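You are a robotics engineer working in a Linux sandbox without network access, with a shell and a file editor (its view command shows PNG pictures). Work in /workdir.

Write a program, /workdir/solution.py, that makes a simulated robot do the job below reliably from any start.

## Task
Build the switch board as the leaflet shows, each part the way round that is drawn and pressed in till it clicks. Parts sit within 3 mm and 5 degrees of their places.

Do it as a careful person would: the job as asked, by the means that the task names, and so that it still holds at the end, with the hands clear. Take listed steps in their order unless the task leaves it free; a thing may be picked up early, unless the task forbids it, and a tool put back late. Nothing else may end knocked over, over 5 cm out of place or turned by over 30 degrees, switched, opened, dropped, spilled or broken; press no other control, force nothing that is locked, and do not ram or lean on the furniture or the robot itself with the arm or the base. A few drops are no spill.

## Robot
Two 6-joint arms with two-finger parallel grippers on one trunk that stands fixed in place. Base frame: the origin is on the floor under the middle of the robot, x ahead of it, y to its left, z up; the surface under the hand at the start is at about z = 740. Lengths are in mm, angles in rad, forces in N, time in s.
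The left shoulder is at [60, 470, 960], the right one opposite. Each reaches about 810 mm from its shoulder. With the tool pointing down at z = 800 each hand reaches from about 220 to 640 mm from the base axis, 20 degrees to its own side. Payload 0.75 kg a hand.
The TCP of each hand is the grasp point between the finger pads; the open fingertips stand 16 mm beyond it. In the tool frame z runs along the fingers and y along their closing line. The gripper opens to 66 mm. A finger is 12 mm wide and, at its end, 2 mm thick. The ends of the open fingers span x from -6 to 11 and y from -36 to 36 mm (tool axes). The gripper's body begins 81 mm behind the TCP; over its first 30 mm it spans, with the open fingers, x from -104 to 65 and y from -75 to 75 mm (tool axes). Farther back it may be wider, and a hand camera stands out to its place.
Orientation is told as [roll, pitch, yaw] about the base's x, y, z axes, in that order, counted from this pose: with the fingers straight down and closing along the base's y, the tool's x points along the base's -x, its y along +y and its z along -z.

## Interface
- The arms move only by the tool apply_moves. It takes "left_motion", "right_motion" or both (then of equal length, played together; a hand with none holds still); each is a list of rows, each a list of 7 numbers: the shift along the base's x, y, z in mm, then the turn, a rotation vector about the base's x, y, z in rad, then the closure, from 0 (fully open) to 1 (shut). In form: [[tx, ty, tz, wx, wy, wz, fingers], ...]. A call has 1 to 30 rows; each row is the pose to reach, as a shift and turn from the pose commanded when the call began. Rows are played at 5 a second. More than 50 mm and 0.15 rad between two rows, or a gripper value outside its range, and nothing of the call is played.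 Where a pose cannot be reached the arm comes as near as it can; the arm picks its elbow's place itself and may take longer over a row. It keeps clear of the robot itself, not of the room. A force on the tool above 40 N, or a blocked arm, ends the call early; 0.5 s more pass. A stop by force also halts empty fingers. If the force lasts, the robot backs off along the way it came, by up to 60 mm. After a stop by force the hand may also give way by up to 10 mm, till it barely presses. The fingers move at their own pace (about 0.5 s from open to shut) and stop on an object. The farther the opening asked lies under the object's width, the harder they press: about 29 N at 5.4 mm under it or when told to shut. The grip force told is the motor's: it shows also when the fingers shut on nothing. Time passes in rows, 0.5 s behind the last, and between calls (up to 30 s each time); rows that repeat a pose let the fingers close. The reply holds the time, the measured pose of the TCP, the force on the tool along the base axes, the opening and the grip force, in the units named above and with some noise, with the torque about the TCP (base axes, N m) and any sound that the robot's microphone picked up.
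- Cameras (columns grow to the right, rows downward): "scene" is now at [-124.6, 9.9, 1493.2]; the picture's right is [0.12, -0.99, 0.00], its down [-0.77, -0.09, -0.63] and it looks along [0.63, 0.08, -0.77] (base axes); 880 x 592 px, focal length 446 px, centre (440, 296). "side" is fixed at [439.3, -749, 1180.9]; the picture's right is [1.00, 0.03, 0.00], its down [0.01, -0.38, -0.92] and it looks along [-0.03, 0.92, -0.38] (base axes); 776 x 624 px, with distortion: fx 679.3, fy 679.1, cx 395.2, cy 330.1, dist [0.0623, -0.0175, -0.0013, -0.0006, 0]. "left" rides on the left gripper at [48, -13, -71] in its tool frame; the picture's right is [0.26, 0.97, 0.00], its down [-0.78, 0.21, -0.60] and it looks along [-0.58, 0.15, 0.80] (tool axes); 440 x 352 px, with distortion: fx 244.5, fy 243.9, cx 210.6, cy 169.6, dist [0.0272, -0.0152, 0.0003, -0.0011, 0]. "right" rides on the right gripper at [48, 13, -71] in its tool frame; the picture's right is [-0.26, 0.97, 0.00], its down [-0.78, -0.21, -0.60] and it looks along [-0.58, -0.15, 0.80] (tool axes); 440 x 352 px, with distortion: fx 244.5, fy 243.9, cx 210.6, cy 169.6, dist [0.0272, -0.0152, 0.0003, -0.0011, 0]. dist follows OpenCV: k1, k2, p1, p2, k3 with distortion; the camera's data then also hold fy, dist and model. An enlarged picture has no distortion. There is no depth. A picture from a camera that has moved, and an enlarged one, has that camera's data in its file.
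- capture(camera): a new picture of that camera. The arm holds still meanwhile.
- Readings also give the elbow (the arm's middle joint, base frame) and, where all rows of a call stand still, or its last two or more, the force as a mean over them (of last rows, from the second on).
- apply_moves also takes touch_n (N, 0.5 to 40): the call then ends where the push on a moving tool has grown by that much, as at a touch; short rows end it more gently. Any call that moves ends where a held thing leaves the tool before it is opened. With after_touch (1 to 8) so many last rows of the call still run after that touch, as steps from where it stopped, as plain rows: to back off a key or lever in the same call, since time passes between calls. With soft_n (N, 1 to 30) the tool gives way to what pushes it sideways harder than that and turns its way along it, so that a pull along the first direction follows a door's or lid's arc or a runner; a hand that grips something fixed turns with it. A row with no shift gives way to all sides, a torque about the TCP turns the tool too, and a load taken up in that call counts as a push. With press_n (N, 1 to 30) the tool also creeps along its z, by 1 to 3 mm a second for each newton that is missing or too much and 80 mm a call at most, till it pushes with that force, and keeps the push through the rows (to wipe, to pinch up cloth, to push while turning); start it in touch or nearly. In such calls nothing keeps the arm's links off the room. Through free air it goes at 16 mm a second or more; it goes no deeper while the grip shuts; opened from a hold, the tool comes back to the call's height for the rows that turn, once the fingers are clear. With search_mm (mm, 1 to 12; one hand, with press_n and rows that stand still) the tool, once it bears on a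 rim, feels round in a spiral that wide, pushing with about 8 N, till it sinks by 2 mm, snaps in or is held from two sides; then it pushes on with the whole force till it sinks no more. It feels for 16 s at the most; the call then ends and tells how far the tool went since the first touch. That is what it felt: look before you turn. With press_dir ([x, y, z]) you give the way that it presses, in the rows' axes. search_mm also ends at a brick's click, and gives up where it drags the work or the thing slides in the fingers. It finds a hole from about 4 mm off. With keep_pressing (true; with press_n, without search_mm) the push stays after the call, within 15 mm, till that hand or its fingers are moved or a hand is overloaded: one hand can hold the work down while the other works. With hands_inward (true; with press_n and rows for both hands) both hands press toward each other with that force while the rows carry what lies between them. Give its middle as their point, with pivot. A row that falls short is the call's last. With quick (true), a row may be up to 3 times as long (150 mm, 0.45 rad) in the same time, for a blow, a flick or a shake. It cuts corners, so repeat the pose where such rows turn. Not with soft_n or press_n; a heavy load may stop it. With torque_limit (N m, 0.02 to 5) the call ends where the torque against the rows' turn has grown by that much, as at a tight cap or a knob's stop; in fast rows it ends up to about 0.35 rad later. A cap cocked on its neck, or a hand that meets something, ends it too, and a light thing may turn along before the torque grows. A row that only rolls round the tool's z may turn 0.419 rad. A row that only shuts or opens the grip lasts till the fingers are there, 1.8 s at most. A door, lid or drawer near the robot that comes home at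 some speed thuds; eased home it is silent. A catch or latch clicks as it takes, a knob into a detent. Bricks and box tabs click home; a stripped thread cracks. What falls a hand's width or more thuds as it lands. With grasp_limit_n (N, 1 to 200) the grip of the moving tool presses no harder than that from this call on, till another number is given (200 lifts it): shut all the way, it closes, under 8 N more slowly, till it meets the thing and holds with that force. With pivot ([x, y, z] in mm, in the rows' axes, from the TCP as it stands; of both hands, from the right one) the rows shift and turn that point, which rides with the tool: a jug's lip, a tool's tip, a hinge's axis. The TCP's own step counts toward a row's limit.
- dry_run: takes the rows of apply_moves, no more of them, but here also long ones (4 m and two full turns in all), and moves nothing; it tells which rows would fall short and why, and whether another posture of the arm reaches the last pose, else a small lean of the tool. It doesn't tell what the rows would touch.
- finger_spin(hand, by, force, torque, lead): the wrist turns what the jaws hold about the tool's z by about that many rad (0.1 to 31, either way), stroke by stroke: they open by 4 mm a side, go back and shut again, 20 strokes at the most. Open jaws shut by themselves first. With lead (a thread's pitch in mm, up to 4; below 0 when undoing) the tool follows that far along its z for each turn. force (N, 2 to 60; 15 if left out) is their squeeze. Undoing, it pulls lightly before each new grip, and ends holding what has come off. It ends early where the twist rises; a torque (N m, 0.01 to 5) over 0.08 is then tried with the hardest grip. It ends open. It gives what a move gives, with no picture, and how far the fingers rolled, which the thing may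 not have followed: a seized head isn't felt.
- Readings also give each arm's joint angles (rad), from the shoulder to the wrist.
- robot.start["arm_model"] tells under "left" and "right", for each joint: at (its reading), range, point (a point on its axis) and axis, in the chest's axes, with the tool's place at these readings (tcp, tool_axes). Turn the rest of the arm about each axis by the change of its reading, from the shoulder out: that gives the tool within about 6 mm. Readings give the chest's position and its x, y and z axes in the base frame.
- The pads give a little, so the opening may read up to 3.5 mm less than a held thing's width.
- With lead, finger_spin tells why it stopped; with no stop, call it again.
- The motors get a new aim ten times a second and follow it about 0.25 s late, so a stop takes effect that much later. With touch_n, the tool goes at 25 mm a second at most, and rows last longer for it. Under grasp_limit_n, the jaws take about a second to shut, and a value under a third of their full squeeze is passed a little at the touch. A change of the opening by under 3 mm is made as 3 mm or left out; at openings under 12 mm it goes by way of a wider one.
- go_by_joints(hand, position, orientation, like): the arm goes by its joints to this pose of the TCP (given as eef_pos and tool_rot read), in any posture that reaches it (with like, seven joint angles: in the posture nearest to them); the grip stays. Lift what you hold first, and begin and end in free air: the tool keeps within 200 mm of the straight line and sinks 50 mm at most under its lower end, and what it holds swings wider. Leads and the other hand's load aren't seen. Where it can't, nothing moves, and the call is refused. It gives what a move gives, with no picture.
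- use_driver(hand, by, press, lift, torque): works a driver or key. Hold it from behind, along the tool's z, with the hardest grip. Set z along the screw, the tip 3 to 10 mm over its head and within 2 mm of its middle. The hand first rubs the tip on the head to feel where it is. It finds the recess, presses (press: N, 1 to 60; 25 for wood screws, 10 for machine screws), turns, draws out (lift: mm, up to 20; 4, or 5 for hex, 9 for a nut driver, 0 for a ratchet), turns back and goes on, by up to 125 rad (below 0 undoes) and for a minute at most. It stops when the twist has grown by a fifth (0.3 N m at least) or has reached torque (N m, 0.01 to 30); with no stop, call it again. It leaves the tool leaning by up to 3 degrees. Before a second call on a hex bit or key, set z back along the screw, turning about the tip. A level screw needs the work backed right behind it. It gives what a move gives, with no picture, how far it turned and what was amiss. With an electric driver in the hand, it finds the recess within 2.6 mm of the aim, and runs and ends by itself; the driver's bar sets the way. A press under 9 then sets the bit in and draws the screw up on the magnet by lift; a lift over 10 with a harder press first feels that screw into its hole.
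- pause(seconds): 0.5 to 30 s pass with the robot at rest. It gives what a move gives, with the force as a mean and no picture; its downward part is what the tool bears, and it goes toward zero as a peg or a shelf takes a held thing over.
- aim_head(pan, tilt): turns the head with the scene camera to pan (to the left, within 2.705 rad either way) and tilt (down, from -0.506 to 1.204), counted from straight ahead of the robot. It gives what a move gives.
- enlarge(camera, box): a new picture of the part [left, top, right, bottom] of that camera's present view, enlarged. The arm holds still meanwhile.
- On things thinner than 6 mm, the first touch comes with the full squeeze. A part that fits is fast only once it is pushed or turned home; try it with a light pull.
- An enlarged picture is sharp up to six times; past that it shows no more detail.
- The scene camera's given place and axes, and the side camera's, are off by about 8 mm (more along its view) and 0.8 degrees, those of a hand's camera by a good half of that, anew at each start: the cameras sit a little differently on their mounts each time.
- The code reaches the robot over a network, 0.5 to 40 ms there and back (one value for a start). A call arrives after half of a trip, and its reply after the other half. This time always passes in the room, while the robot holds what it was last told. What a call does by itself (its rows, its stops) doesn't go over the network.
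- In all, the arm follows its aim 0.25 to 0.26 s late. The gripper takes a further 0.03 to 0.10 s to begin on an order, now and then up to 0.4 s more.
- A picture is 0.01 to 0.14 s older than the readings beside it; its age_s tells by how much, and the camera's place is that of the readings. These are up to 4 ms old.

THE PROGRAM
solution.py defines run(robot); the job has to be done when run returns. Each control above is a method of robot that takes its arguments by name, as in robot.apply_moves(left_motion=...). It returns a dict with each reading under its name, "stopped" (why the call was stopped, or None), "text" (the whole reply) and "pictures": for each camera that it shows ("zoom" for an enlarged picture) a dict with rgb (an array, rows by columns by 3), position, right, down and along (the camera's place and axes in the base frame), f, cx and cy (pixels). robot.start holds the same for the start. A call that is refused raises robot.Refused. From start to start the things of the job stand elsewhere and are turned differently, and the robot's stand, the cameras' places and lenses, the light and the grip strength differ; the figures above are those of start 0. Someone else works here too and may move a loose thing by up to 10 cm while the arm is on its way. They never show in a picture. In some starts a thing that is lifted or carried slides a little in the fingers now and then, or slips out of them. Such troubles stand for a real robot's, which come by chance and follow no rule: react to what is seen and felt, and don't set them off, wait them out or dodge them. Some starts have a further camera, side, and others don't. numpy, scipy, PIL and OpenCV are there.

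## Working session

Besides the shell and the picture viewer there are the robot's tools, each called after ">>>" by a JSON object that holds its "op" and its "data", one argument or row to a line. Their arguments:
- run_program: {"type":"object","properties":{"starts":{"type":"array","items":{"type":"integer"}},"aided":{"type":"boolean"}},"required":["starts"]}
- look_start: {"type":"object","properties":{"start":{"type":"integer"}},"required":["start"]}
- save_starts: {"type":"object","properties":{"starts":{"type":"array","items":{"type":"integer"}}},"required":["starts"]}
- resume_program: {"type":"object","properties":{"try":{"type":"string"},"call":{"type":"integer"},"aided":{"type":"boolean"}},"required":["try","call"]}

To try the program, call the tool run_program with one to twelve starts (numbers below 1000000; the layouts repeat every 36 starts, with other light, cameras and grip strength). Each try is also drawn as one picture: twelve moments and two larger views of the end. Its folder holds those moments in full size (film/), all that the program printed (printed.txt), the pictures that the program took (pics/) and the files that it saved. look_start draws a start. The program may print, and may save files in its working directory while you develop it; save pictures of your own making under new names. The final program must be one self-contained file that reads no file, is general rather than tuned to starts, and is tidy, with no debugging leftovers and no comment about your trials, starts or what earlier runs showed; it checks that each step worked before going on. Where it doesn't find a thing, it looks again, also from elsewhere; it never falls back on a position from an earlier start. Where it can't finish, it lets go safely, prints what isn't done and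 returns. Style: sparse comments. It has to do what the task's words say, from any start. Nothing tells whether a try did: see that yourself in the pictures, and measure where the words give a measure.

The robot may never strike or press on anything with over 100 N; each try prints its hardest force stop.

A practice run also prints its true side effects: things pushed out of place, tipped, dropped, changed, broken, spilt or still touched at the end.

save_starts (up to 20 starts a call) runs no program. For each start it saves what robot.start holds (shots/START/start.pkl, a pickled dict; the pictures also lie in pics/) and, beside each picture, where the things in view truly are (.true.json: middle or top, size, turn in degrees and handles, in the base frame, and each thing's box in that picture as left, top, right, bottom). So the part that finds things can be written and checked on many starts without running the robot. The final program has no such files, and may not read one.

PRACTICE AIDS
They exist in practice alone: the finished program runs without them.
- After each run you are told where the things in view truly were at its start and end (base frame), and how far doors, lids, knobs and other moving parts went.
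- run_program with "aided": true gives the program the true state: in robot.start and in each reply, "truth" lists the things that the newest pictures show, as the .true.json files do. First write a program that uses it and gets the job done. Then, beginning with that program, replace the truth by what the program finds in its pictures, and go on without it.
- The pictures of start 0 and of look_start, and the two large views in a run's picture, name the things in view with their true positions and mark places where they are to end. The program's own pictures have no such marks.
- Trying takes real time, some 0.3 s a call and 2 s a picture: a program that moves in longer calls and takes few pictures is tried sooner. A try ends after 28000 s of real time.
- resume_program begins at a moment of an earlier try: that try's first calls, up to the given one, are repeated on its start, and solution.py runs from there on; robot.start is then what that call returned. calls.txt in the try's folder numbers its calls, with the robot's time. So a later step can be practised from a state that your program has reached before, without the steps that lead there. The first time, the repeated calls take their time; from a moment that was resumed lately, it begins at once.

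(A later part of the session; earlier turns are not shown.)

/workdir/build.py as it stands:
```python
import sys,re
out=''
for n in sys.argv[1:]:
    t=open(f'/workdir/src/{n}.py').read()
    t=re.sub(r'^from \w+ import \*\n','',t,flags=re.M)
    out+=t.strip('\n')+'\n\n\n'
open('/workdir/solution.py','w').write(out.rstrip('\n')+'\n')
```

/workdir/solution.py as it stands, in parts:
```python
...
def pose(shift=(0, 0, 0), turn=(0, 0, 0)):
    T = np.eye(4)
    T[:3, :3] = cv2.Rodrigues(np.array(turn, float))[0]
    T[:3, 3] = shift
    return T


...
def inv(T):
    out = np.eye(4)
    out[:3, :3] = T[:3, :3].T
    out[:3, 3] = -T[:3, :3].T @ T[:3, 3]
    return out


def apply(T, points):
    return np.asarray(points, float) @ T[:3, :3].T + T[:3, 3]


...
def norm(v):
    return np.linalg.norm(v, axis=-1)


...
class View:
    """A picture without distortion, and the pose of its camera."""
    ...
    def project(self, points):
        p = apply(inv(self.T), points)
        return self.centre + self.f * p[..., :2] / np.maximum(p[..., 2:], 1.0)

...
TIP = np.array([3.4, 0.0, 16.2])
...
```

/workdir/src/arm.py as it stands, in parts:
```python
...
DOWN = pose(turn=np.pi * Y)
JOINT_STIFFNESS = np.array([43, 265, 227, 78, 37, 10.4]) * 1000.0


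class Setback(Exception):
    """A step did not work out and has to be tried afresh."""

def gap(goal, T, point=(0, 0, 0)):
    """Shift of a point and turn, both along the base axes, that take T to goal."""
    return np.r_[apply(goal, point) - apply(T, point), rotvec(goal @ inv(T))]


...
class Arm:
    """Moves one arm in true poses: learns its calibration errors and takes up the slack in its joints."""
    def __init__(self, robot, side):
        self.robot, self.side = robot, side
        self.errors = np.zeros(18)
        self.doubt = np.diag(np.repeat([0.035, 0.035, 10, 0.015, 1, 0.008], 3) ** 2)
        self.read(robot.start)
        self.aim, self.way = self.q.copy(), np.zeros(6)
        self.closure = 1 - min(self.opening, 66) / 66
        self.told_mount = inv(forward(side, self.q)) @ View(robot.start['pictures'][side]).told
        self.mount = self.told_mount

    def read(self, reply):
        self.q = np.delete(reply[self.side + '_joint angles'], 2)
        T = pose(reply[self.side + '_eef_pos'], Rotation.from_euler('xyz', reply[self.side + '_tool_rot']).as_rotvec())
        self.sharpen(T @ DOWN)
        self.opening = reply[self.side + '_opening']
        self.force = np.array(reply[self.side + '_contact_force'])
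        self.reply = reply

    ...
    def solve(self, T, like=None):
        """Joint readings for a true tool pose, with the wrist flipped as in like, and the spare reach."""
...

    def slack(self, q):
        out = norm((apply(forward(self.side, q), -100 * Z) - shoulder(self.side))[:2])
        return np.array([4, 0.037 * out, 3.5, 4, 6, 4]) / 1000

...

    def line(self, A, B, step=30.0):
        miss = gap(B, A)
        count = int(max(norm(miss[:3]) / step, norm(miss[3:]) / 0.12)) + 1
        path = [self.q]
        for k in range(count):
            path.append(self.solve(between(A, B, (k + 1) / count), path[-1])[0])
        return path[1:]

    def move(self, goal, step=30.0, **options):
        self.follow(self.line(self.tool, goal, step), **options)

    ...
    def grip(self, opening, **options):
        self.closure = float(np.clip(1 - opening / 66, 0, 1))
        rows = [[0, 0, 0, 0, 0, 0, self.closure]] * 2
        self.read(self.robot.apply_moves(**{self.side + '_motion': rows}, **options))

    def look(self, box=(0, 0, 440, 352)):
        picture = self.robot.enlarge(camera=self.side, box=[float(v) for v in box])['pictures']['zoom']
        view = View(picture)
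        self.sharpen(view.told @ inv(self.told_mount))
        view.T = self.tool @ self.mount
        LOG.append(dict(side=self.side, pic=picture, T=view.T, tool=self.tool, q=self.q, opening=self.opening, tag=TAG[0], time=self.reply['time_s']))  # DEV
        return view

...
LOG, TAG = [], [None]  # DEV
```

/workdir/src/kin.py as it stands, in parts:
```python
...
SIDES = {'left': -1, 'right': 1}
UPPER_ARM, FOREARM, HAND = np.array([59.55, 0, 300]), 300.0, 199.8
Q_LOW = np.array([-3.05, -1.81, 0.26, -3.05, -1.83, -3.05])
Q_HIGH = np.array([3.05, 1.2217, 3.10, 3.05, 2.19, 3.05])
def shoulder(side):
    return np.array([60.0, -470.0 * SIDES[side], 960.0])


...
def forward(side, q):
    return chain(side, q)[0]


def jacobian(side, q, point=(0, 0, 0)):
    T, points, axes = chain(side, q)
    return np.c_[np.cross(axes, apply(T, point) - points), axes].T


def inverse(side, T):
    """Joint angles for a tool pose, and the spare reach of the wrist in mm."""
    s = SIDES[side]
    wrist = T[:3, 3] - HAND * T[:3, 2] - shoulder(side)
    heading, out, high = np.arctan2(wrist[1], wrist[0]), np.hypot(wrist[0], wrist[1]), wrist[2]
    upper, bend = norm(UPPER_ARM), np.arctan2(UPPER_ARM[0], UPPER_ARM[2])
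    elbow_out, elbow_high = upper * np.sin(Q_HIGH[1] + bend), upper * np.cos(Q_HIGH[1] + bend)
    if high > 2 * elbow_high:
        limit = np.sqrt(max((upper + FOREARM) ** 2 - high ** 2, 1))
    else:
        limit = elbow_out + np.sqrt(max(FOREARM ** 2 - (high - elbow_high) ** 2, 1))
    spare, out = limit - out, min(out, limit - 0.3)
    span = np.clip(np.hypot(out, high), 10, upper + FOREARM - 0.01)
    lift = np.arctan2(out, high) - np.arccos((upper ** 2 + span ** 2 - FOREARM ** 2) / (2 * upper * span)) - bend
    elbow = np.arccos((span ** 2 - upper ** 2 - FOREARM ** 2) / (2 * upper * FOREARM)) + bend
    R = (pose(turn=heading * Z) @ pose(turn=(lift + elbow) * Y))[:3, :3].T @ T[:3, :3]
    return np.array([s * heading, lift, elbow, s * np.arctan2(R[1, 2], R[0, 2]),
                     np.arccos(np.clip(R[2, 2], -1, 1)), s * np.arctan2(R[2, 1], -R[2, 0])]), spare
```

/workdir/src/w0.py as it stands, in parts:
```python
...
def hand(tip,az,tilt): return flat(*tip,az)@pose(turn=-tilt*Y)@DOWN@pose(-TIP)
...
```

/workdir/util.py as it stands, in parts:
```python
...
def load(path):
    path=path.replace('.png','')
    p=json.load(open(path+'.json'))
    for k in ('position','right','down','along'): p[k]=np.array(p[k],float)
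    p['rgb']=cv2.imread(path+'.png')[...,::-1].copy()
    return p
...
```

View /workdir/tmp/m.png

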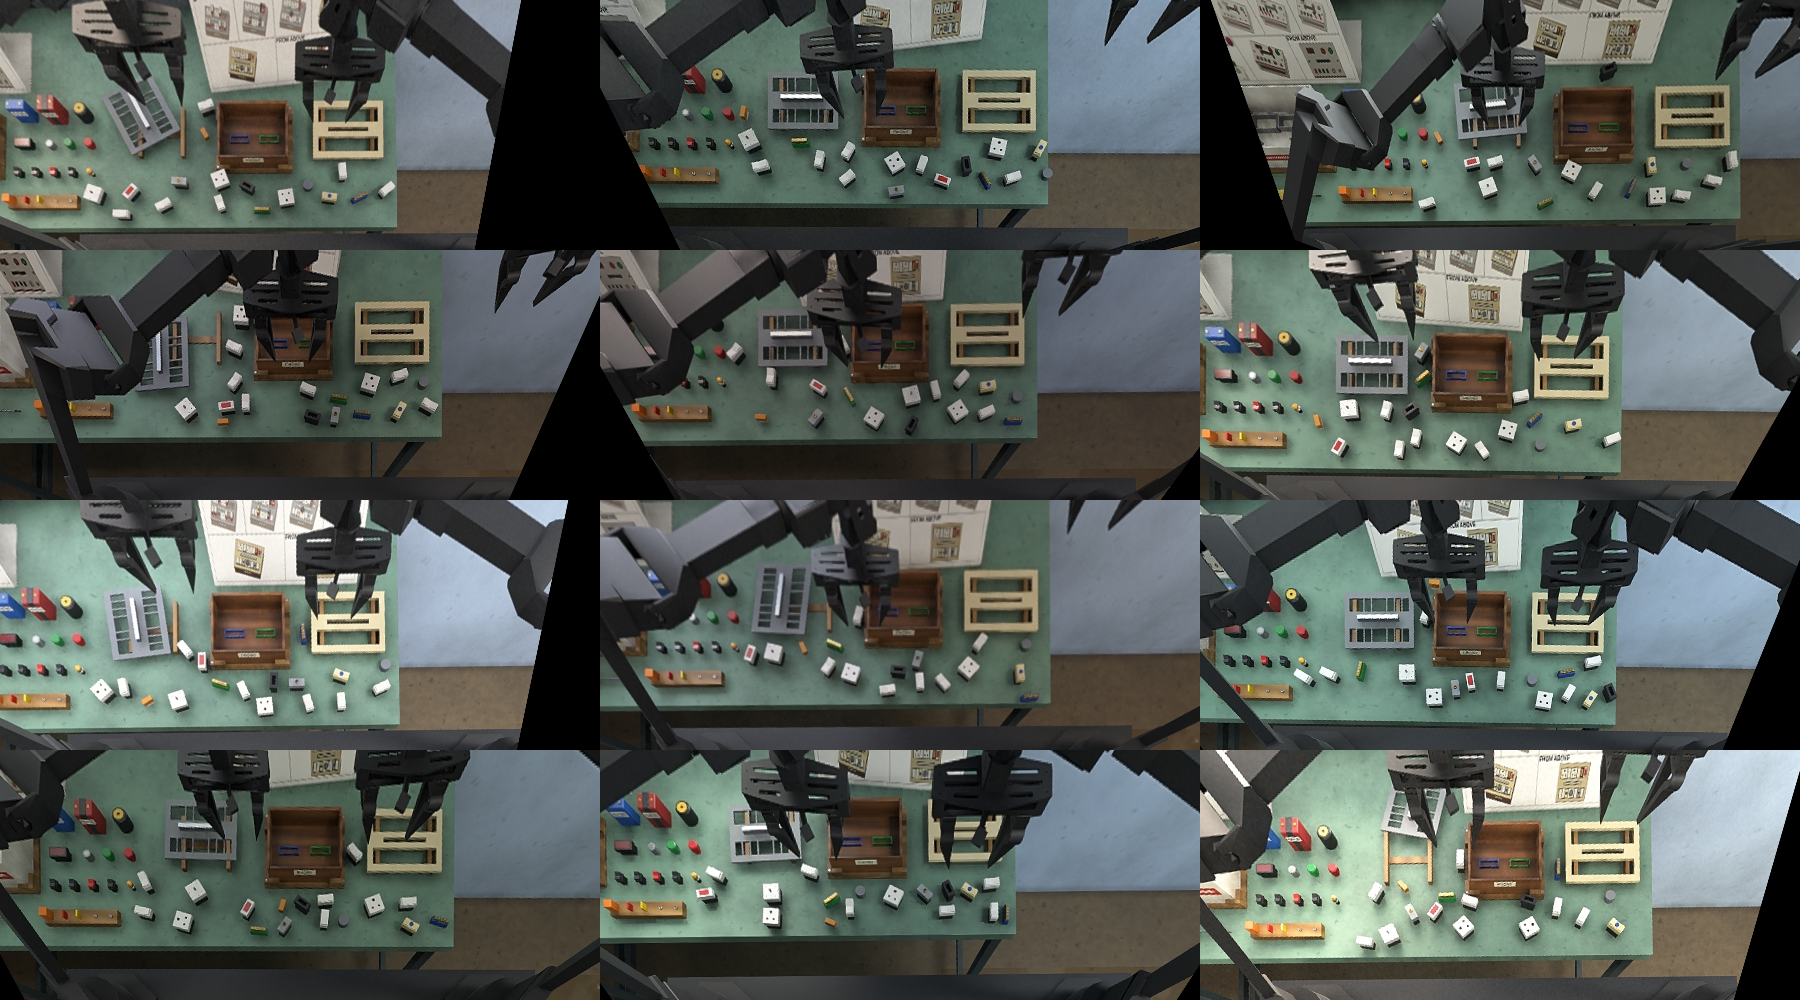

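```bash
cd /workdir && ls runs/004_start0/pics runs/006_start0/pics runs/008_start0/pics | grep png | tr '\n' ' '; python3 -c "
from util import *
import glob
for f in sorted(glob.glob('runs/00[2468]_start*/pics/*zoom.json')):
    p=load(f[:-5]); print(f,p['position'].round(),p['f'],p['along'].round(2))
" | awk '{print}' | grep -- '-74' | head -20
```

```text
000_left.png 000_right.png 000_scene.png 000_side.png 002_scene.png 003_zoom.png 004_zoom.png 005_zoom.png 006_zoom.png 007_zoom.png 008_zoom.png 009_zoom.png 010_zoom.png 011_zoom.png 012_zoom.png 013_zoom.png 014_zoom.png 015_zoom.png 000_left.png 000_right.png 000_scene.png 000_side.png 002_zoom.png 003_zoom.png 004_zoom.png 005_zoom.png 006_zoom.png 007_zoom.png 008_zoom.png 009_zoom.png 010_zoom.png 011_left.png 012_zoom.png 013_zoom.png 014_zoom.png 000_left.png 000_right.png 000_scene.png 000_side.png runs/006_start0/pics/002_zoom.json [ 439. -749. 1181.] 4653.1 [-0.03  0.92 -0.38]
runs/006_start0/pics/003_zoom.json [ 439. -749. 1181.] 5249.3 [-0.03  0.92 -0.38]
runs/006_start0/pics/004_zoom.json [ 439. -749. 1181.] 5853.1 [-0.03  0.92 -0.38]
runs/006_start0/pics/005_zoom.json [ 439. -749. 1181.] 6620.9 [-0.03  0.92 -0.38]
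runs/006_start0/pics/006_zoom.json [ 439. -749. 1181.] 6698.1 [-0.03  0.92 -0.38]
runs/006_start0/pics/007_zoom.json [ 439. -749. 1181.] 2911.7 [-0.03  0.92 -0.38]
runs/006_start0/pics/008_zoom.json [ 439. -749. 1181.] 2507.8 [-0.03  0.92 -0.38]
runs/006_start0/pics/009_zoom.json [ 439. -749. 1181.] 3911.7 [-0.03  0.92 -0.38]
runs/006_start0/pics/010_zoom.json [ 439. -749. 1181.] 4237.5 [-0.03  0.92 -0.38]
```

View /workdir/start0/pics/000_side.png

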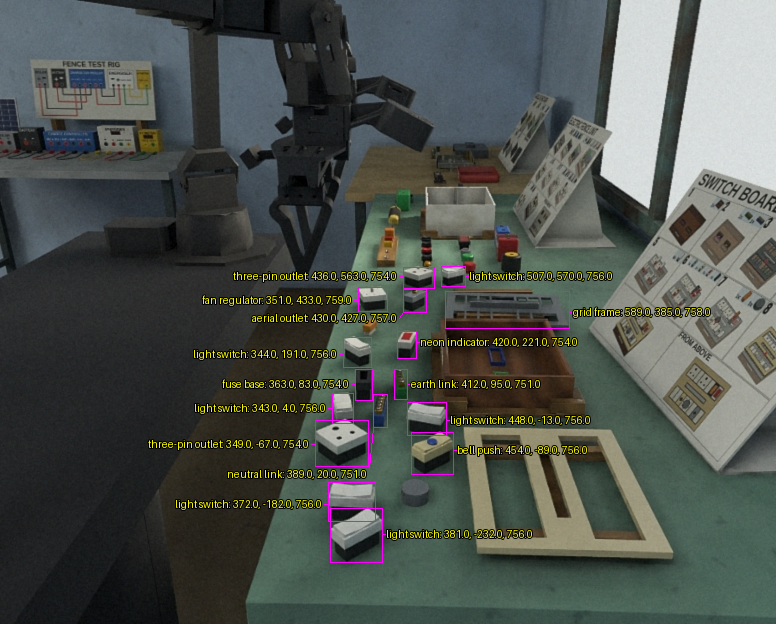

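```bash
cd /workdir && cp src/arm.py src/arm_old.py && python3 - <<'E'
import re
t=open('src/kin.py').read()
i=t.index('def inverse')
t=t[:i]+'''def inverse(side, T):
    """Joint angles for tool poses, and the spare reach of the wrist in mm."""
    s = SIDES[side]
    x, y, high = np.moveaxis(T[..., :3, 3] - HAND * T[..., :3, 2] - shoulder(side), -1, 0)
    heading, out = np.arctan2(y, x), np.hypot(x, y)
    upper, bend = norm(UPPER_ARM), np.arctan2(UPPER_ARM[0], UPPER_ARM[2])
    elbow_out, elbow_high = upper * np.sin(Q_HIGH[1] + bend), upper * np.cos(Q_HIGH[1] + bend)
    limit = np.where(high > 2 * elbow_high, np.sqrt(np.maximum((upper + FOREARM) ** 2 - high ** 2, 1)),
                     elbow_out + np.sqrt(np.maximum(FOREARM ** 2 - (high - elbow_high) ** 2, 1)))
    spare, out = limit - out, np.minimum(out, limit - 0.5)
    span = np.clip(np.hypot(out, high), 10, upper + FOREARM - 0.01)
    lift = np.arctan2(out, high) - np.arccos((upper ** 2 + span ** 2 - FOREARM ** 2) / (2 * upper * span)) - bend
    elbow = np.arccos((span ** 2 - upper ** 2 - FOREARM ** 2) / (2 * upper * FOREARM)) + bend
    h, pitch = heading[..., None], (lift + elbow)[..., None]
    outward = np.cos(h) * T[..., 0, :3] + np.sin(h) * T[..., 1, :3]
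    a = np.cos(pitch) * outward - np.sin(pitch) * T[..., 2, :3]
    b = np.cos(h) * T[..., 1, :3] - np.sin(h) * T[..., 0, :3]
    c = np.sin(pitch) * outward + np.cos(pitch) * T[..., 2, :3]
    return np.stack([s * heading, lift, elbow, s * np.arctan2(b[..., 2], a[..., 2]),
                     np.arccos(np.clip(c[..., 2], -1, 1)), s * np.arctan2(c[..., 1], -c[..., 0])], -1), spare
'''
open('src/kin.py','w').write(t)

t=open('src/arm.py').read()
i=t.index('    def slack(self'); j=t.index('    def line(self')
t=t[:i]+'''    def give(self, q):
        """How far the joints sag under the arm's weight, and how far friction keeps them behind their aim."""
        torque = -HAND_WEIGHT * jacobian(self.side, q, -145 * Z)[2]
        torque[1] += ELBOW_WEIGHT * (UPPER_ARM[0] * np.cos(q[1]) + UPPER_ARM[2] * np.sin(q[1]))
        slack = JOINT_SLACK.copy()
        slack[1] += 1e-6 * abs(torque[1])
        return torque * JOINT_SAG, slack

    def anchor(self):
        self.aim, self.way = self.q - self.give(self.q)[0], np.zeros(6)

    def follow(self, path, opening=None, force=(0, 0, 0), free=True, **options):
        """Plays a list of joint targets, each led by sag and slack and by the spring of the given force."""
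        if opening is not None:
            self.closure = float(np.clip(1 - opening / 66, 0, 1))
        aims, before = [], self.q
        for q in path:
            moving = np.abs(q - before) > 0.001
            self.way, before = np.where(moving, np.sign(q - before), self.way), np.where(moving, q, before)
            sag, slack = self.give(q)
            spring = np.array(force, float) @ jacobian(self.side, q, TIP)[:3] / JOINT_STIFFNESS
            aims.append(np.clip(q - sag + self.way * slack + spring, Q_LOW, Q_HIGH))
        rows = []
        for a, b in zip([self.aim] + aims, aims):
            for count in itertools.count(int(np.abs(b - a).max() / 0.25) + 1):
                line = np.linspace(a, b, count + 1)
                poses = [forward(self.side, q) for q in line]
                steps = np.array([gap(B, A) for A, B in zip(poses, poses[1:])])
                if norm(steps[:, :3]).max() < 45 and norm(steps[:, 3:]).max() < 0.145:
                    break
            rows += list(line[1:])
        last = norm(steps[-1, :3]) + 200 * norm(steps[-1, 3:])
        rows += rows[-1:] * (4 if last > 12 else 2 if last > 2 else 1)
        start = self.q
        for k in range(0, len(rows), 30):
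            origin = forward(self.side, self.aim)
            self.aim = rows[k:k + 30][-1]
            self.play([gap(forward(self.side, q), origin) for q in rows[k:k + 30]], **options)
        LOG.append(dict(side=self.side, goal=path[-1], aim=self.aim, way=self.way, q=self.q, start=start, free=free, tool=self.tool, force=self.force, push=force, text=self.reply['text'], tag=TAG[0]))  # DEV
        if free:
            sag, slack = self.give(self.q)
            lead = self.aim + sag - self.q
            moved = (self.q - start) * self.way > 0.002
            self.aim = self.aim + 0.7 * (np.where(moved, self.way * slack, np.clip(lead, -slack, slack)) - lead)

    def play(self, rows, **options):
        motion = [[*map(float, row), self.closure] for row in rows]
        reply = self.robot.apply_moves(**{self.side + '_motion': motion}, **options)
        self.read(reply)
        if reply['stopped'] or 'out of reach' in reply['text']:
            self.anchor()
            raise Setback(reply['stopped'] or 'a pose was out of reach')

'''+t[j:]
t=t.replace("""        self.aim, self.way = self.q.copy(), np.zeros(6)
        self.closure = 1 -""","""        self.anchor()
        self.closure = 1 -""")
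t=t.replace("""        rows = [[0, 0, 0, 0, 0, 0, self.closure]] * 2
        self.read(self.robot.apply_moves(**{self.side + '_motion': rows}, **options))
""","""        self.play(np.zeros((2, 6)), **options)
""")
t=t.replace("* 1000.0\n","""* 1000.0
JOINT_SAG = np.array([23.3, 6.07, 2.58, 12.5, 26.2, 96]) / 1e6
JOINT_SLACK = np.array([2.5, 11, 5, 2.2, 4, 2.5]) / 1000
HAND_WEIGHT, ELBOW_WEIGHT = 5.8, 3.3
""")
open('src/arm.py','w').write(t)
E
cat > src/x6.py <<'E'
from w0 import *
def run(robot):
    A={s:Arm(robot,s) for s in SIDES}; home={s:[A[s].solve(hand((280,-600*SIDES[s],1030),0,0))[0]] for s in SIDES}
    for s in SIDES: A[s].follow(home[s])
    robot.aim_head(pan=0,tilt=0.9); v=View(robot.capture(camera='scene')['pictures']['scene']); tiles=[]
    for x in (380,630):
        for y in (-540,-180,180,540):
            P=np.array([x,y,750.]); c=v.project(P); w=235*v.f/apply(inv(v.T),P)[2]; h=np.array([w,w*592/880]); c=np.clip(c,h,v.size-h)
            tiles.append(robot.enlarge(camera='scene',box=[*map(float,c-h),*map(float,c+h)])['pictures']['zoom'])
    try:
      for s,a in A.items():
        k=-SIDES[s]
        for P,az,t in (((380,180*k,900),0,0),((420,30*k,870),-1.0*k,.4),((480,150*k,860),2.9*k,-.5)):
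            T=hand(P,az,t); a.follow([a.solve(T)[0]]); a.look()
        for d in ((0,0,-6),(1,1,-4),(-1,-1,-4),(0,0,-4),(0,0,6),(0,0,-4)): T=pose(d)@T; a.move(T)
        if s=='left': a.follow(home[s])
    except Setback as e: print(e)
    pickle.dump(dict(tiles=tiles,log=LOG,start=robot.start),open('log.pkl','wb'))
E
python3 build.py geom track parts kin arm w0 x6 && python3 -c "
import solution as s,numpy as np
for side in s.SIDES:
    q=np.array([.3,.5,1.2,.4,1,-.7]); print(s.inverse(side,s.forward(side,q)))
    k=-s.SIDES[side]
    for P,az,t in (((380,180*k,900),0,0),((420,30*k,870),-1.0*k,.4),((480,150*k,860),2.9*k,-.5)): print(s.inverse(side,s.hand(P,az,t)))
"
```

```text
(array([ 0.3,  0.5,  1.2,  0.4,  1. , -0.7]), np.float64(79.66154385721075))
(array([ 0.7,  0.3,  1.6, -0. ,  1.2,  0.7]), np.float64(151.04294211154524))
(array([ 0.9,  0.6,  1.4,  0.1,  0.8, -0.2]), np.float64(107.58643119780072))
(array([ 0.7,  0.4,  1.7, -0.4,  0.6, -2.3]), np.float64(167.052075818792))
(array([ 0.3,  0.5,  1.2,  0.4,  1. , -0.7]), np.float64(79.66154385721075))
(array([ 0.7,  0.3,  1.6, -0. ,  1.2,  0.7]), np.float64(151.04294211154524))
(array([ 0.9,  0.6,  1.4,  0.1,  0.8, -0.2]), np.float64(107.58643119780072))
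(array([ 0.7,  0.4,  1.7, -0.4,  0.6, -2.3]), np.float64(167.052075818792))
```

>>> {"op": "run_program", "data": {
  "starts": [1,2,3,4,5,6,7,8,9,10,11,12]
}}

```text
start 1: the program ran to its end; ended at 55 s after 37 calls; force stops 0; side effects: none; picture: runs/012_start1/film.png
truly, at the start (base frame, mm): neutral link middle [327.0, -180.0, 751.0], turned -64.0 degrees; earth link middle [287.0, 117.0, 751.0], turned -91.0 degrees; grid frame middle [585.0, 486.0, 758.0], turned -152.0 degrees; three-pin outlet middle [319.0, 44.0, 754.0], turned 99.0 degrees; three-pin outlet middle [375.0, 242.0, 754.0], turned 21.0 degrees; fan regulator middle [333.0, 623.0, 759.0], turned -19.0 degrees; light switch middle [271.0, 539.0, 756.0], turned -2.0 degrees; light switch middle [599.0, 285.0, 756.0], turned 20.0 degrees; light switch middle [298.0, 412.0, 756.0], turned 28.0 degrees; light switch middle [302.0, 242.0, 756.0], turned 109.0 degrees; light switch middle [398.0, -126.0, 756.0], turned 95.0 degrees; light switch middle [343.0, -259.0, 756.0], turned -141.0 degrees; fuse base middle [354.0, 161.0, 754.0], turned 150.0 degrees; neon indicator middle [338.0, 511.0, 754.0], turned 49.0 degrees; bell push middle [320.0, -86.0, 756.0], turned 172.0 degrees; aerial outlet middle [368.0, 365.0, 757.0], turned -5.0 degrees
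truly, at the end (base frame, mm): neutral link middle [327.0, -180.0, 751.0], turned -64.0 degrees; earth link middle [287.0, 117.0, 751.0], turned -91.0 degrees; grid frame middle [585.0, 486.0, 758.0], turned -152.0 degrees; three-pin outlet middle [319.0, 44.0, 754.0], turned 99.0 degrees; three-pin outlet middle [375.0, 242.0, 754.0], turned 21.0 degrees; fan regulator middle [333.0, 623.0, 759.0], turned -19.0 degrees; light switch middle [271.0, 539.0, 756.0], turned -2.0 degrees; light switch middle [599.0, 285.0, 756.0], turned 20.0 degrees; light switch middle [298.0, 412.0, 756.0], turned 28.0 degrees; light switch middle [302.0, 242.0, 756.0], turned 109.0 degrees; light switch middle [398.0, -126.0, 756.0], turned 95.0 degrees; light switch middle [343.0, -259.0, 756.0], turned -141.0 degrees; fuse base middle [354.0, 161.0, 754.0], turned 150.0 degrees; neon indicator middle [338.0, 511.0, 754.0], turned 49.0 degrees; bell push middle [320.0, -86.0, 756.0], turned 172.0 degrees; aerial outlet middle [368.0, 365.0, 757.0], turned -5.0 degrees

start 2: the program ran to its end; ended at 54 s after 37 calls; force stops 0; side effects: none; picture: runs/012_start2/film.png
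truly, at the start (base frame, mm): neutral link middle [453.0, -398.0, 751.0], turned -138.0 degrees; earth link middle [413.0, 412.0, 751.0], turned -50.0 degrees; grid frame middle [578.0, 279.0, 758.0], turned -90.0 degrees; three-pin outlet middle [330.0, 72.0, 754.0], turned 161.0 degrees; three-pin outlet middle [358.0, -175.0, 754.0], turned -109.0 degrees; fan regulator middle [346.0, 320.0, 759.0], turned -124.0 degrees; light switch middle [323.0, 426.0, 756.0], turned 79.0 degrees; light switch middle [379.0, -64.0, 756.0], turned -14.0 degrees; light switch middle [331.0, 144.0, 756.0], turned 155.0 degrees; light switch middle [376.0, -401.0, 756.0], turned -86.0 degrees; light switch middle [388.0, -255.0, 756.0], turned -168.0 degrees; light switch middle [444.0, -255.0, 756.0], turned -104.0 degrees; fuse base middle [434.0, 12.0, 754.0], turned -10.0 degrees; neon indicator middle [410.0, 108.0, 754.0], turned 34.0 degrees; bell push middle [501.0, -150.0, 756.0], turned 127.0 degrees; aerial outlet middle [338.0, 224.0, 757.0], turned -85.0 degrees
truly, at the end (base frame, mm): neutral link middle [453.0, -398.0, 751.0], turned -138.0 degrees; earth link middle [413.0, 412.0, 751.0], turned -50.0 degrees; grid frame middle [578.0, 279.0, 758.0], turned -90.0 degrees; three-pin outlet middle [330.0, 72.0, 754.0], turned 161.0 degrees; three-pin outlet middle [358.0, -175.0, 754.0], turned -109.0 degrees; fan regulator middle [346.0, 320.0, 759.0], turned -124.0 degrees; light switch middle [323.0, 426.0, 756.0], turned 79.0 degrees; light switch middle [379.0, -64.0, 756.0], turned -14.0 degrees; light switch middle [331.0, 144.0, 756.0], turned 155.0 degrees; light switch middle [376.0, -401.0, 756.0], turned -86.0 degrees; light switch middle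 [388.0, -255.0, 756.0], turned -168.0 degrees; light switch middle [444.0, -255.0, 756.0], turned -104.0 degrees; fuse base middle [434.0, 12.0, 754.0], turned -10.0 degrees; neon indicator middle [410.0, 108.0, 754.0], turned 34.0 degrees; bell push middle [501.0, -150.0, 756.0], turned 127.0 degrees; aerial outlet middle [338.0, 224.0, 757.0], turned -85.0 degrees

start 3: the program ran to its end; ended at 56 s after 37 calls; force stops 0; side effects: none; picture: runs/012_start3/film.png
truly, at the start (base frame, mm): neutral link middle [577.0, -156.0, 751.0], turned 177.0 degrees; earth link middle [398.0, 362.0, 751.0], turned -22.0 degrees; grid frame middle [584.0, 323.0, 758.0], turned -23.0 degrees; three-pin outlet middle [299.0, 145.0, 754.0], turned -169.0 degrees; three-pin outlet middle [356.0, -183.0, 754.0], turned -91.0 degrees; fan regulator middle [294.0, 372.0, 759.0], turned 35.0 degrees; light switch middle [329.0, 298.0, 756.0], turned -71.0 degrees; light switch middle [303.0, -106.0, 756.0], turned -65.0 degrees; light switch middle [308.0, 59.0, 756.0], turned -133.0 degrees; light switch middle [505.0, 155.0, 756.0], turned -108.0 degrees; light switch middle [292.0, -373.0, 756.0], turned -16.0 degrees; light switch middle [376.0, -304.0, 756.0], turned 106.0 degrees; fuse base middle [365.0, -24.0, 754.0], turned -19.0 degrees; neon indicator middle [443.0, 150.0, 754.0], turned 93.0 degrees; bell push middle [346.0, -369.0, 756.0], turned -35.0 degrees; aerial outlet middle [298.0, -271.0, 757.0], turned 158.0 degrees
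truly, at the end (base frame, mm): neutral link middle [577.0, -156.0, 751.0], turned 177.0 degrees; earth link middle [398.0, 362.0, 751.0], turned -22.0 degrees; grid frame middle [584.0, 323.0, 758.0], turned -23.0 degrees; three-pin outlet middle [299.0, 145.0, 754.0], turned -169.0 degrees; three-pin outlet middle [356.0, -183.0, 754.0], turned -91.0 degrees; fan regulator middle [294.0, 372.0, 759.0], turned 35.0 degrees; light switch middle [329.0, 298.0, 756.0], turned -71.0 degrees; light switch middle [303.0, -106.0, 756.0], turned -65.0 degrees; light switch middle [308.0, 59.0, 756.0], turned -133.0 degrees; light switch middle [505.0, 155.0, 756.0], turned -108.0 degrees; light switch middle [292.0, -373.0, 756.0], turned -16.0 degrees; light switch middle [376.0, -304.0, 756.0], turned 106.0 degrees; fuse base middle [365.0, -24.0, 754.0], turned -19.0 degrees; neon indicator middle [443.0, 150.0, 754.0], turned 93.0 degrees; bell push middle [346.0, -369.0, 756.0], turned -35.0 degrees; aerial outlet middle [298.0, -271.0, 757.0], turned 158.0 degrees

start 4: the program ran to its end; ended at 55 s after 37 calls; force stops 0; side effects: none; picture: runs/012_start4/film.png
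truly, at the start (base frame, mm): neutral link middle [354.0, -257.0, 751.0], turned 30.0 degrees; earth link middle [462.0, 284.0, 751.0], turned -88.0 degrees; grid frame middle [580.0, 275.0, 758.0], turned -90.0 degrees; three-pin outlet middle [395.0, 8.0, 754.0], turned -148.0 degrees; three-pin outlet middle [440.0, -289.0, 754.0], turned -102.0 degrees; fan regulator middle [460.0, 427.0, 759.0], turned -64.0 degrees; light switch middle [403.0, 225.0, 756.0], turned -101.0 degrees; light switch middle [352.0, 145.0, 756.0], turned -141.0 degrees; light switch middle [384.0, 393.0, 756.0], turned -165.0 degrees; light switch middle [428.0, 142.0, 756.0], turned -119.0 degrees; light switch middle [390.0, -70.0, 756.0], turned 70.0 degrees; light switch middle [354.0, -333.0, 756.0], turned -162.0 degrees; fuse base middle [389.0, -199.0, 754.0], turned -80.0 degrees; neon indicator middle [345.0, -130.0, 754.0], turned 160.0 degrees; bell push middle [436.0, -411.0, 756.0], turned 61.0 degrees; aerial outlet middle [314.0, 3.0, 757.0], turned -171.0 degrees
truly, at the end (base frame, mm): neutral link middle [354.0, -257.0, 751.0], turned 30.0 degrees; earth link middle [462.0, 284.0, 751.0], turned -88.0 degrees; grid frame middle [580.0, 275.0, 758.0], turned -90.0 degrees; three-pin outlet middle [395.0, 8.0, 754.0], turned -148.0 degrees; three-pin outlet middle [440.0, -289.0, 754.0], turned -102.0 degrees; fan regulator middle [460.0, 427.0, 759.0], turned -64.0 degrees; light switch middle [403.0, 225.0, 756.0], turned -101.0 degrees; light switch middle [352.0, 145.0, 756.0], turned -141.0 degrees; light switch middle [384.0, 393.0, 756.0], turned -165.0 degrees; light switch middle [428.0, 142.0, 756.0], turned -119.0 degrees; light switch middle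 [390.0, -70.0, 756.0], turned 70.0 degrees; light switch middle [354.0, -333.0, 756.0], turned -162.0 degrees; fuse base middle [389.0, -199.0, 754.0], turned -80.0 degrees; neon indicator middle [345.0, -130.0, 754.0], turned 160.0 degrees; bell push middle [436.0, -411.0, 756.0], turned 61.0 degrees; aerial outlet middle [314.0, 3.0, 757.0], turned -171.0 degrees

start 5: the program ran to its end; ended at 55 s after 37 calls; force stops 0; side effects: none; picture: runs/012_start5/film.png
truly, at the start (base frame, mm): neutral link middle [394.0, 83.0, 751.0], turned 78.0 degrees; earth link middle [394.0, 302.0, 751.0], turned 35.0 degrees; grid frame middle [528.0, 305.0, 758.0], turned -89.0 degrees; three-pin outlet middle [474.0, 487.0, 754.0], turned -26.0 degrees; three-pin outlet middle [322.0, -129.0, 754.0], turned 62.0 degrees; fan regulator middle [396.0, 416.0, 759.0], turned -72.0 degrees; light switch middle [312.0, 193.0, 756.0], turned 39.0 degrees; light switch middle [323.0, -64.0, 756.0], turned -80.0 degrees; light switch middle [303.0, 289.0, 756.0], turned -139.0 degrees; light switch middle [327.0, 1.0, 756.0], turned 36.0 degrees; light switch middle [399.0, -155.0, 756.0], turned 6.0 degrees; light switch middle [365.0, -315.0, 756.0], turned -53.0 degrees; fuse base middle [297.0, -205.0, 754.0], turned -8.0 degrees; neon indicator middle [396.0, 229.0, 754.0], turned 155.0 degrees; bell push middle [289.0, -338.0, 756.0], turned -163.0 degrees; aerial outlet middle [306.0, 80.0, 757.0], turned 3.0 degrees
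truly, at the end (base frame, mm): neutral link middle [394.0, 83.0, 751.0], turned 78.0 degrees; earth link middle [394.0, 302.0, 751.0], turned 35.0 degrees; grid frame middle [528.0, 305.0, 758.0], turned -89.0 degrees; three-pin outlet middle [474.0, 487.0, 754.0], turned -26.0 degrees; three-pin outlet middle [322.0, -129.0, 754.0], turned 62.0 degrees; fan regulator middle [396.0, 416.0, 759.0], turned -72.0 degrees; light switch middle [312.0, 193.0, 756.0], turned 39.0 degrees; light switch middle [323.0, -64.0, 756.0], turned -80.0 degrees; light switch middle [303.0, 289.0, 756.0], turned -139.0 degrees; light switch middle [327.0, 1.0, 756.0], turned 36.0 degrees; light switch middle [399.0, -155.0, 756.0], turned 6.0 degrees; light switch middle [365.0, -315.0, 756.0], turned -53.0 degrees; fuse base middle [297.0, -205.0, 754.0], turned -8.0 degrees; neon indicator middle [396.0, 229.0, 754.0], turned 155.0 degrees; bell push middle [289.0, -338.0, 756.0], turned -163.0 degrees; aerial outlet middle [306.0, 80.0, 757.0], turned 3.0 degrees

start 6: the program ran to its end; ended at 56 s after 37 calls; force stops 0; side effects: none; picture: runs/012_start6/film.png
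truly, at the start (base frame, mm): neutral link middle [328.0, 213.0, 751.0], turned -107.0 degrees; earth link middle [394.0, 203.0, 751.0], turned 1.0 degrees; grid frame middle [609.0, 395.0, 758.0], turned -90.0 degrees; three-pin outlet middle [440.0, 455.0, 754.0], turned 83.0 degrees; three-pin outlet middle [330.0, -71.0, 754.0], turned -169.0 degrees; fan regulator middle [351.0, 445.0, 759.0], turned -19.0 degrees; light switch middle [391.0, 552.0, 756.0], turned 10.0 degrees; light switch middle [354.0, 82.0, 756.0], turned -80.0 degrees; light switch middle [338.0, -11.0, 756.0], turned 68.0 degrees; light switch middle [366.0, -147.0, 756.0], turned -76.0 degrees; light switch middle [399.0, -206.0, 756.0], turned -86.0 degrees; light switch middle [452.0, -123.0, 756.0], turned 29.0 degrees; fuse base middle [398.0, -86.0, 754.0], turned -176.0 degrees; neon indicator middle [399.0, 273.0, 754.0], turned -89.0 degrees; bell push middle [432.0, 71.0, 756.0], turned 179.0 degrees; aerial outlet middle [406.0, 2.0, 757.0], turned -146.0 degrees
truly, at the end (base frame, mm): neutral link middle [328.0, 213.0, 751.0], turned -107.0 degrees; earth link middle [394.0, 203.0, 751.0], turned 1.0 degrees; grid frame middle [609.0, 395.0, 758.0], turned -90.0 degrees; three-pin outlet middle [440.0, 455.0, 754.0], turned 83.0 degrees; three-pin outlet middle [330.0, -71.0, 754.0], turned -169.0 degrees; fan regulator middle [351.0, 445.0, 759.0], turned -19.0 degrees; light switch middle [391.0, 552.0, 756.0], turned 10.0 degrees; light switch middle [354.0, 82.0, 756.0], turned -80.0 degrees; light switch middle [338.0, -11.0, 756.0], turned 68.0 degrees; light switch middle [366.0, -147.0, 756.0], turned -76.0 degrees; light switch middle [399.0, -206.0, 756.0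], turned -86.0 degrees; light switch middle [452.0, -123.0, 756.0], turned 29.0 degrees; fuse base middle [398.0, -86.0, 754.0], turned -176.0 degrees; neon indicator middle [399.0, 273.0, 754.0], turned -89.0 degrees; bell push middle [432.0, 71.0, 756.0], turned 179.0 degrees; aerial outlet middle [406.0, 2.0, 757.0], turned -146.0 degrees

start 7: the program ran to its end; ended at 56 s after 37 calls; force stops 0; side effects: none; picture: runs/012_start7/film.png
truly, at the start (base frame, mm): neutral link middle [326.0, -371.0, 751.0], turned -24.0 degrees; earth link middle [285.0, -119.0, 751.0], turned 116.0 degrees; grid frame middle [565.0, 44.0, 758.0], turned -85.0 degrees; three-pin outlet middle [371.0, -193.0, 754.0], turned -118.0 degrees; three-pin outlet middle [295.0, -440.0, 754.0], turned -88.0 degrees; fan regulator middle [327.0, 50.0, 759.0], turned 110.0 degrees; light switch middle [400.0, 29.0, 756.0], turned 16.0 degrees; light switch middle [338.0, -599.0, 756.0], turned 165.0 degrees; light switch middle [281.0, 230.0, 756.0], turned 18.0 degrees; light switch middle [313.0, -262.0, 756.0], turned 58.0 degrees; light switch middle [397.0, -654.0, 756.0], turned 98.0 degrees; light switch middle [297.0, -510.0, 756.0], turned -9.0 degrees; fuse base middle [667.0, -302.0, 754.0], turned 21.0 degrees; neon indicator middle [399.0, 97.0, 754.0], turned -168.0 degrees; bell push middle [383.0, -424.0, 756.0], turned -83.0 degrees; aerial outlet middle [394.0, -87.0, 757.0], turned 124.0 degrees
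truly, at the end (base frame, mm): neutral link middle [326.0, -371.0, 751.0], turned -24.0 degrees; earth link middle [285.0, -119.0, 751.0], turned 116.0 degrees; grid frame middle [565.0, 44.0, 758.0], turned -85.0 degrees; three-pin outlet middle [371.0, -193.0, 754.0], turned -118.0 degrees; three-pin outlet middle [295.0, -440.0, 754.0], turned -88.0 degrees; fan regulator middle [327.0, 50.0, 759.0], turned 110.0 degrees; light switch middle [400.0, 29.0, 756.0], turned 16.0 degrees; light switch middle [338.0, -599.0, 756.0], turned 165.0 degrees; light switch middle [281.0, 230.0, 756.0], turned 18.0 degrees; light switch middle [313.0, -262.0, 756.0], turned 58.0 degrees; light switch middle [397.0, -654.0, 756.0], turned 98.0 degrees; light switch middle [297.0, -510.0, 756.0], turned -9.0 degrees; fuse base middle [667.0, -302.0, 754.0], turned 21.0 degrees; neon indicator middle [399.0, 97.0, 754.0], turned -168.0 degrees; bell push middle [383.0, -424.0, 756.0], turned -83.0 degrees; aerial outlet middle [394.0, -87.0, 757.0], turned 124.0 degrees

start 8: the program ran to its end; ended at 57 s after 37 calls; force stops 0; side effects: none; picture: runs/012_start8/film.png
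truly, at the start (base frame, mm): neutral link middle [347.0, 290.0, 751.0], turned 134.0 degrees; earth link middle [411.0, 420.0, 751.0], turned -178.0 degrees; grid frame middle [634.0, 543.0, 758.0], turned 170.0 degrees; three-pin outlet middle [498.0, 356.0, 754.0], turned -132.0 degrees; three-pin outlet middle [354.0, -226.0, 754.0], turned 94.0 degrees; fan regulator middle [391.0, 657.0, 759.0], turned -20.0 degrees; light switch middle [399.0, 371.0, 756.0], turned -74.0 degrees; light switch middle [442.0, 197.0, 756.0], turned 11.0 degrees; light switch middle [363.0, 221.0, 756.0], turned 99.0 degrees; light switch middle [443.0, -55.0, 756.0], turned -70.0 degrees; light switch middle [353.0, -3.0, 756.0], turned 111.0 degrees; light switch middle [368.0, 108.0, 756.0], turned 32.0 degrees; fuse base middle [402.0, 495.0, 754.0], turned 85.0 degrees; neon indicator middle [433.0, 281.0, 754.0], turned 98.0 degrees; bell push middle [426.0, -112.0, 756.0], turned 36.0 degrees; aerial outlet middle [332.0, 357.0, 757.0], turned -58.0 degrees
truly, at the end (base frame, mm): neutral link middle [347.0, 290.0, 751.0], turned 134.0 degrees; earth link middle [411.0, 420.0, 751.0], turned -178.0 degrees; grid frame middle [634.0, 543.0, 758.0], turned 170.0 degrees; three-pin outlet middle [498.0, 356.0, 754.0], turned -132.0 degrees; three-pin outlet middle [354.0, -226.0, 754.0], turned 94.0 degrees; fan regulator middle [391.0, 657.0, 759.0], turned -20.0 degrees; light switch middle [399.0, 371.0, 756.0], turned -74.0 degrees; light switch middle [442.0, 197.0, 756.0], turned 11.0 degrees; light switch middle [363.0, 221.0, 756.0], turned 99.0 degrees; light switch middle [443.0, -55.0, 756.0], turned -70.0 degrees; light switch middle [353.0, -3.0, 756.0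], turned 111.0 degrees; light switch middle [368.0, 108.0, 756.0], turned 32.0 degrees; fuse base middle [402.0, 495.0, 754.0], turned 85.0 degrees; neon indicator middle [433.0, 281.0, 754.0], turned 98.0 degrees; bell push middle [426.0, -112.0, 756.0], turned 36.0 degrees; aerial outlet middle [332.0, 357.0, 757.0], turned -58.0 degrees

start 9: the program ran to its end; ended at 56 s after 37 calls; force stops 0; side effects: none; picture: runs/012_start9/film.png
truly, at the start (base frame, mm): neutral link middle [391.0, -112.0, 751.0], turned 15.0 degrees; earth link middle [419.0, 448.0, 751.0], turned 83.0 degrees; grid frame middle [530.0, 425.0, 758.0], turned -90.0 degrees; three-pin outlet middle [327.0, 420.0, 754.0], turned 108.0 degrees; three-pin outlet middle [319.0, -235.0, 754.0], turned -36.0 degrees; fan regulator middle [308.0, 316.0, 759.0], turned 120.0 degrees; light switch middle [363.0, 502.0, 756.0], turned 162.0 degrees; light switch middle [282.0, 97.0, 756.0], turned -11.0 degrees; light switch middle [581.0, 286.0, 756.0], turned -96.0 degrees; light switch middle [309.0, -40.0, 756.0], turned -111.0 degrees; light switch middle [295.0, -168.0, 756.0], turned -107.0 degrees; light switch middle [352.0, 48.0, 756.0], turned 75.0 degrees; fuse base middle [501.0, 278.0, 754.0], turned -132.0 degrees; neon indicator middle [389.0, 294.0, 754.0], turned 88.0 degrees; bell push middle [397.0, -161.0, 756.0], turned -105.0 degrees; aerial outlet middle [392.0, -48.0, 757.0], turned 144.0 degrees
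truly, at the end (base frame, mm): neutral link middle [391.0, -112.0, 751.0], turned 15.0 degrees; earth link middle [419.0, 448.0, 751.0], turned 83.0 degrees; grid frame middle [530.0, 425.0, 758.0], turned -90.0 degrees; three-pin outlet middle [327.0, 420.0, 754.0], turned 108.0 degrees; three-pin outlet middle [319.0, -235.0, 754.0], turned -36.0 degrees; fan regulator middle [308.0, 316.0, 759.0], turned 120.0 degrees; light switch middle [363.0, 502.0, 756.0], turned 162.0 degrees; light switch middle [282.0, 97.0, 756.0], turned -11.0 degrees; light switch middle [581.0, 286.0, 756.0], turned -96.0 degrees; light switch middle [309.0, -40.0, 756.0], turned -111.0 degrees; light switch middle [295.0, -168.0, 756.0], turned -107.0 degrees; light switch middle [352.0, 48.0, 756.0], turned 75.0 degrees; fuse base middle [501.0, 278.0, 754.0], turned -132.0 degrees; neon indicator middle [389.0, 294.0, 754.0], turned 88.0 degrees; bell push middle [397.0, -161.0, 756.0], turned -105.0 degrees; aerial outlet middle [392.0, -48.0, 757.0], turned 144.0 degrees

start 10: the program ran to its end; ended at 56 s after 37 calls; force stops 0; side effects: none; picture: runs/012_start10/film.png
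truly, at the start (base frame, mm): neutral link middle [399.0, -162.0, 751.0], turned 83.0 degrees; earth link middle [444.0, -94.0, 751.0], turned 79.0 degrees; grid frame middle [577.0, 430.0, 756.0], turned -178.0 degrees; three-pin outlet middle [680.0, 190.0, 754.0], turned -95.0 degrees; three-pin outlet middle [479.0, -182.0, 754.0], turned -107.0 degrees; fan regulator middle [408.0, 350.0, 759.0], turned -140.0 degrees; light switch middle [585.0, 210.0, 756.0], turned -24.0 degrees; light switch middle [425.0, 176.0, 756.0], turned 90.0 degrees; light switch middle [463.0, -3.0, 756.0], turned -24.0 degrees; light switch middle [486.0, 208.0, 756.0], turned 55.0 degrees; light switch middle [501.0, -265.0, 756.0], turned -162.0 degrees; light switch middle [414.0, -349.0, 756.0], turned 150.0 degrees; fuse base middle [386.0, -17.0, 754.0], turned -18.0 degrees; neon indicator middle [415.0, 232.0, 754.0], turned 8.0 degrees; bell push middle [399.0, -265.0, 756.0], turned -120.0 degrees; aerial outlet middle [387.0, -82.0, 757.0], turned 81.0 degrees
truly, at the end (base frame, mm): neutral link middle [399.0, -162.0, 751.0], turned 83.0 degrees; earth link middle [444.0, -94.0, 751.0], turned 79.0 degrees; grid frame middle [577.0, 430.0, 756.0], turned -178.0 degrees; three-pin outlet middle [680.0, 190.0, 754.0], turned -95.0 degrees; three-pin outlet middle [479.0, -182.0, 754.0], turned -107.0 degrees; fan regulator middle [408.0, 350.0, 759.0], turned -140.0 degrees; light switch middle [585.0, 210.0, 756.0], turned -24.0 degrees; light switch middle [425.0, 176.0, 756.0], turned 90.0 degrees; light switch middle [463.0, -3.0, 756.0], turned -24.0 degrees; light switch middle [486.0, 208.0, 756.0], turned 55.0 degrees; light switch middle [501.0, -265.0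, 756.0], turned -162.0 degrees; light switch middle [414.0, -349.0, 756.0], turned 150.0 degrees; fuse base middle [386.0, -17.0, 754.0], turned -18.0 degrees; neon indicator middle [415.0, 232.0, 754.0], turned 8.0 degrees; bell push middle [399.0, -265.0, 756.0], turned -120.0 degrees; aerial outlet middle [387.0, -82.0, 757.0], turned 81.0 degrees

start 11: the program ran to its end; ended at 55 s after 37 calls; force stops 0; side effects: none; picture: runs/012_start11/film.png
truly, at the start (base frame, mm): neutral link middle [367.0, -129.0, 751.0], turned 71.0 degrees; earth link middle [288.0, 179.0, 751.0], turned 16.0 degrees; grid frame middle [597.0, 504.0, 758.0], turned 161.0 degrees; three-pin outlet middle [310.0, 232.0, 754.0], turned -93.0 degrees; three-pin outlet middle [294.0, -38.0, 754.0], turned -96.0 degrees; fan regulator middle [442.0, 311.0, 759.0], turned 132.0 degrees; light switch middle [306.0, 323.0, 756.0], turned 101.0 degrees; light switch middle [386.0, 161.0, 756.0], turned 49.0 degrees; light switch middle [378.0, 42.0, 756.0], turned 174.0 degrees; light switch middle [306.0, 24.0, 756.0], turned 93.0 degrees; light switch middle [292.0, -238.0, 756.0], turned -29.0 degrees; light switch middle [303.0, -176.0, 756.0], turned 67.0 degrees; fuse base middle [299.0, 100.0, 754.0], turned -74.0 degrees; neon indicator middle [556.0, 299.0, 754.0], turned 26.0 degrees; bell push middle [391.0, -50.0, 756.0], turned 117.0 degrees; aerial outlet middle [313.0, 373.0, 757.0], turned 61.0 degrees
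truly, at the end (base frame, mm): neutral link middle [367.0, -129.0, 751.0], turned 71.0 degrees; earth link middle [288.0, 179.0, 751.0], turned 16.0 degrees; grid frame middle [597.0, 504.0, 758.0], turned 161.0 degrees; three-pin outlet middle [310.0, 232.0, 754.0], turned -93.0 degrees; three-pin outlet middle [294.0, -38.0, 754.0], turned -96.0 degrees; fan regulator middle [442.0, 311.0, 759.0], turned 132.0 degrees; light switch middle [306.0, 323.0, 756.0], turned 101.0 degrees; light switch middle [386.0, 161.0, 756.0], turned 49.0 degrees; light switch middle [378.0, 42.0, 756.0], turned 174.0 degrees; light switch middle [306.0, 24.0, 756.0], turned 93.0 degrees; light switch middle [292.0, -238.0, 756.0], turned -29.0 degrees; light switch middle [303.0, -176.0, 756.0], turned 67.0 degrees; fuse base middle [299.0, 100.0, 754.0], turned -74.0 degrees; neon indicator middle [556.0, 299.0, 754.0], turned 26.0 degrees; bell push middle [391.0, -50.0, 756.0], turned 117.0 degrees; aerial outlet middle [313.0, 373.0, 757.0], turned 61.0 degrees

start 12: the program ran to its end; ended at 56 s after 37 calls; force stops 0; side effects: none; picture: runs/012_start12/film.png
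truly, at the start (base frame, mm): neutral link middle [614.0, -102.0, 751.0], turned 149.0 degrees; earth link middle [370.0, 28.0, 751.0], turned 83.0 degrees; grid frame middle [614.0, 308.0, 758.0], turned -90.0 degrees; three-pin outlet middle [330.0, 149.0, 754.0], turned -90.0 degrees; three-pin outlet middle [324.0, -338.0, 754.0], turned 125.0 degrees; fan regulator middle [365.0, 293.0, 759.0], turned 124.0 degrees; light switch middle [483.0, 227.0, 756.0], turned 24.0 degrees; light switch middle [406.0, -136.0, 756.0], turned 86.0 degrees; light switch middle [335.0, 210.0, 756.0], turned -92.0 degrees; light switch middle [332.0, 94.0, 756.0], turned 96.0 degrees; light switch middle [346.0, -48.0, 756.0], turned 55.0 degrees; light switch middle [451.0, -259.0, 756.0], turned 167.0 degrees; fuse base middle [415.0, -52.0, 754.0], turned 2.0 degrees; neon indicator middle [338.0, 365.0, 754.0], turned -147.0 degrees; bell push middle [384.0, -205.0, 756.0], turned -16.0 degrees; aerial outlet middle [412.0, 128.0, 757.0], turned 105.0 degrees
truly, at the end (base frame, mm): neutral link middle [614.0, -102.0, 751.0], turned 149.0 degrees; earth link middle [370.0, 28.0, 751.0], turned 83.0 degrees; grid frame middle [614.0, 308.0, 758.0], turned -90.0 degrees; three-pin outlet middle [330.0, 149.0, 754.0], turned -90.0 degrees; three-pin outlet middle [324.0, -338.0, 754.0], turned 125.0 degrees; fan regulator middle [365.0, 293.0, 759.0], turned 124.0 degrees; light switch middle [483.0, 227.0, 756.0], turned 24.0 degrees; light switch middle [406.0, -136.0, 756.0], turned 86.0 degrees; light switch middle [335.0, 210.0, 756.0], turned -92.0 degrees; light switch middle [332.0, 94.0, 756.0], turned 96.0 degrees; light switch middle [346.0, -48.0, 756.0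], turned 55.0 degrees; light switch middle [451.0, -259.0, 756.0], turned 167.0 degrees; fuse base middle [415.0, -52.0, 754.0], turned 2.0 degrees; neon indicator middle [338.0, 365.0, 754.0], turned -147.0 degrees; bell push middle [384.0, -205.0, 756.0], turned -16.0 degrees; aerial outlet middle [412.0, 128.0, 757.0], turned 105.0 degrees
```

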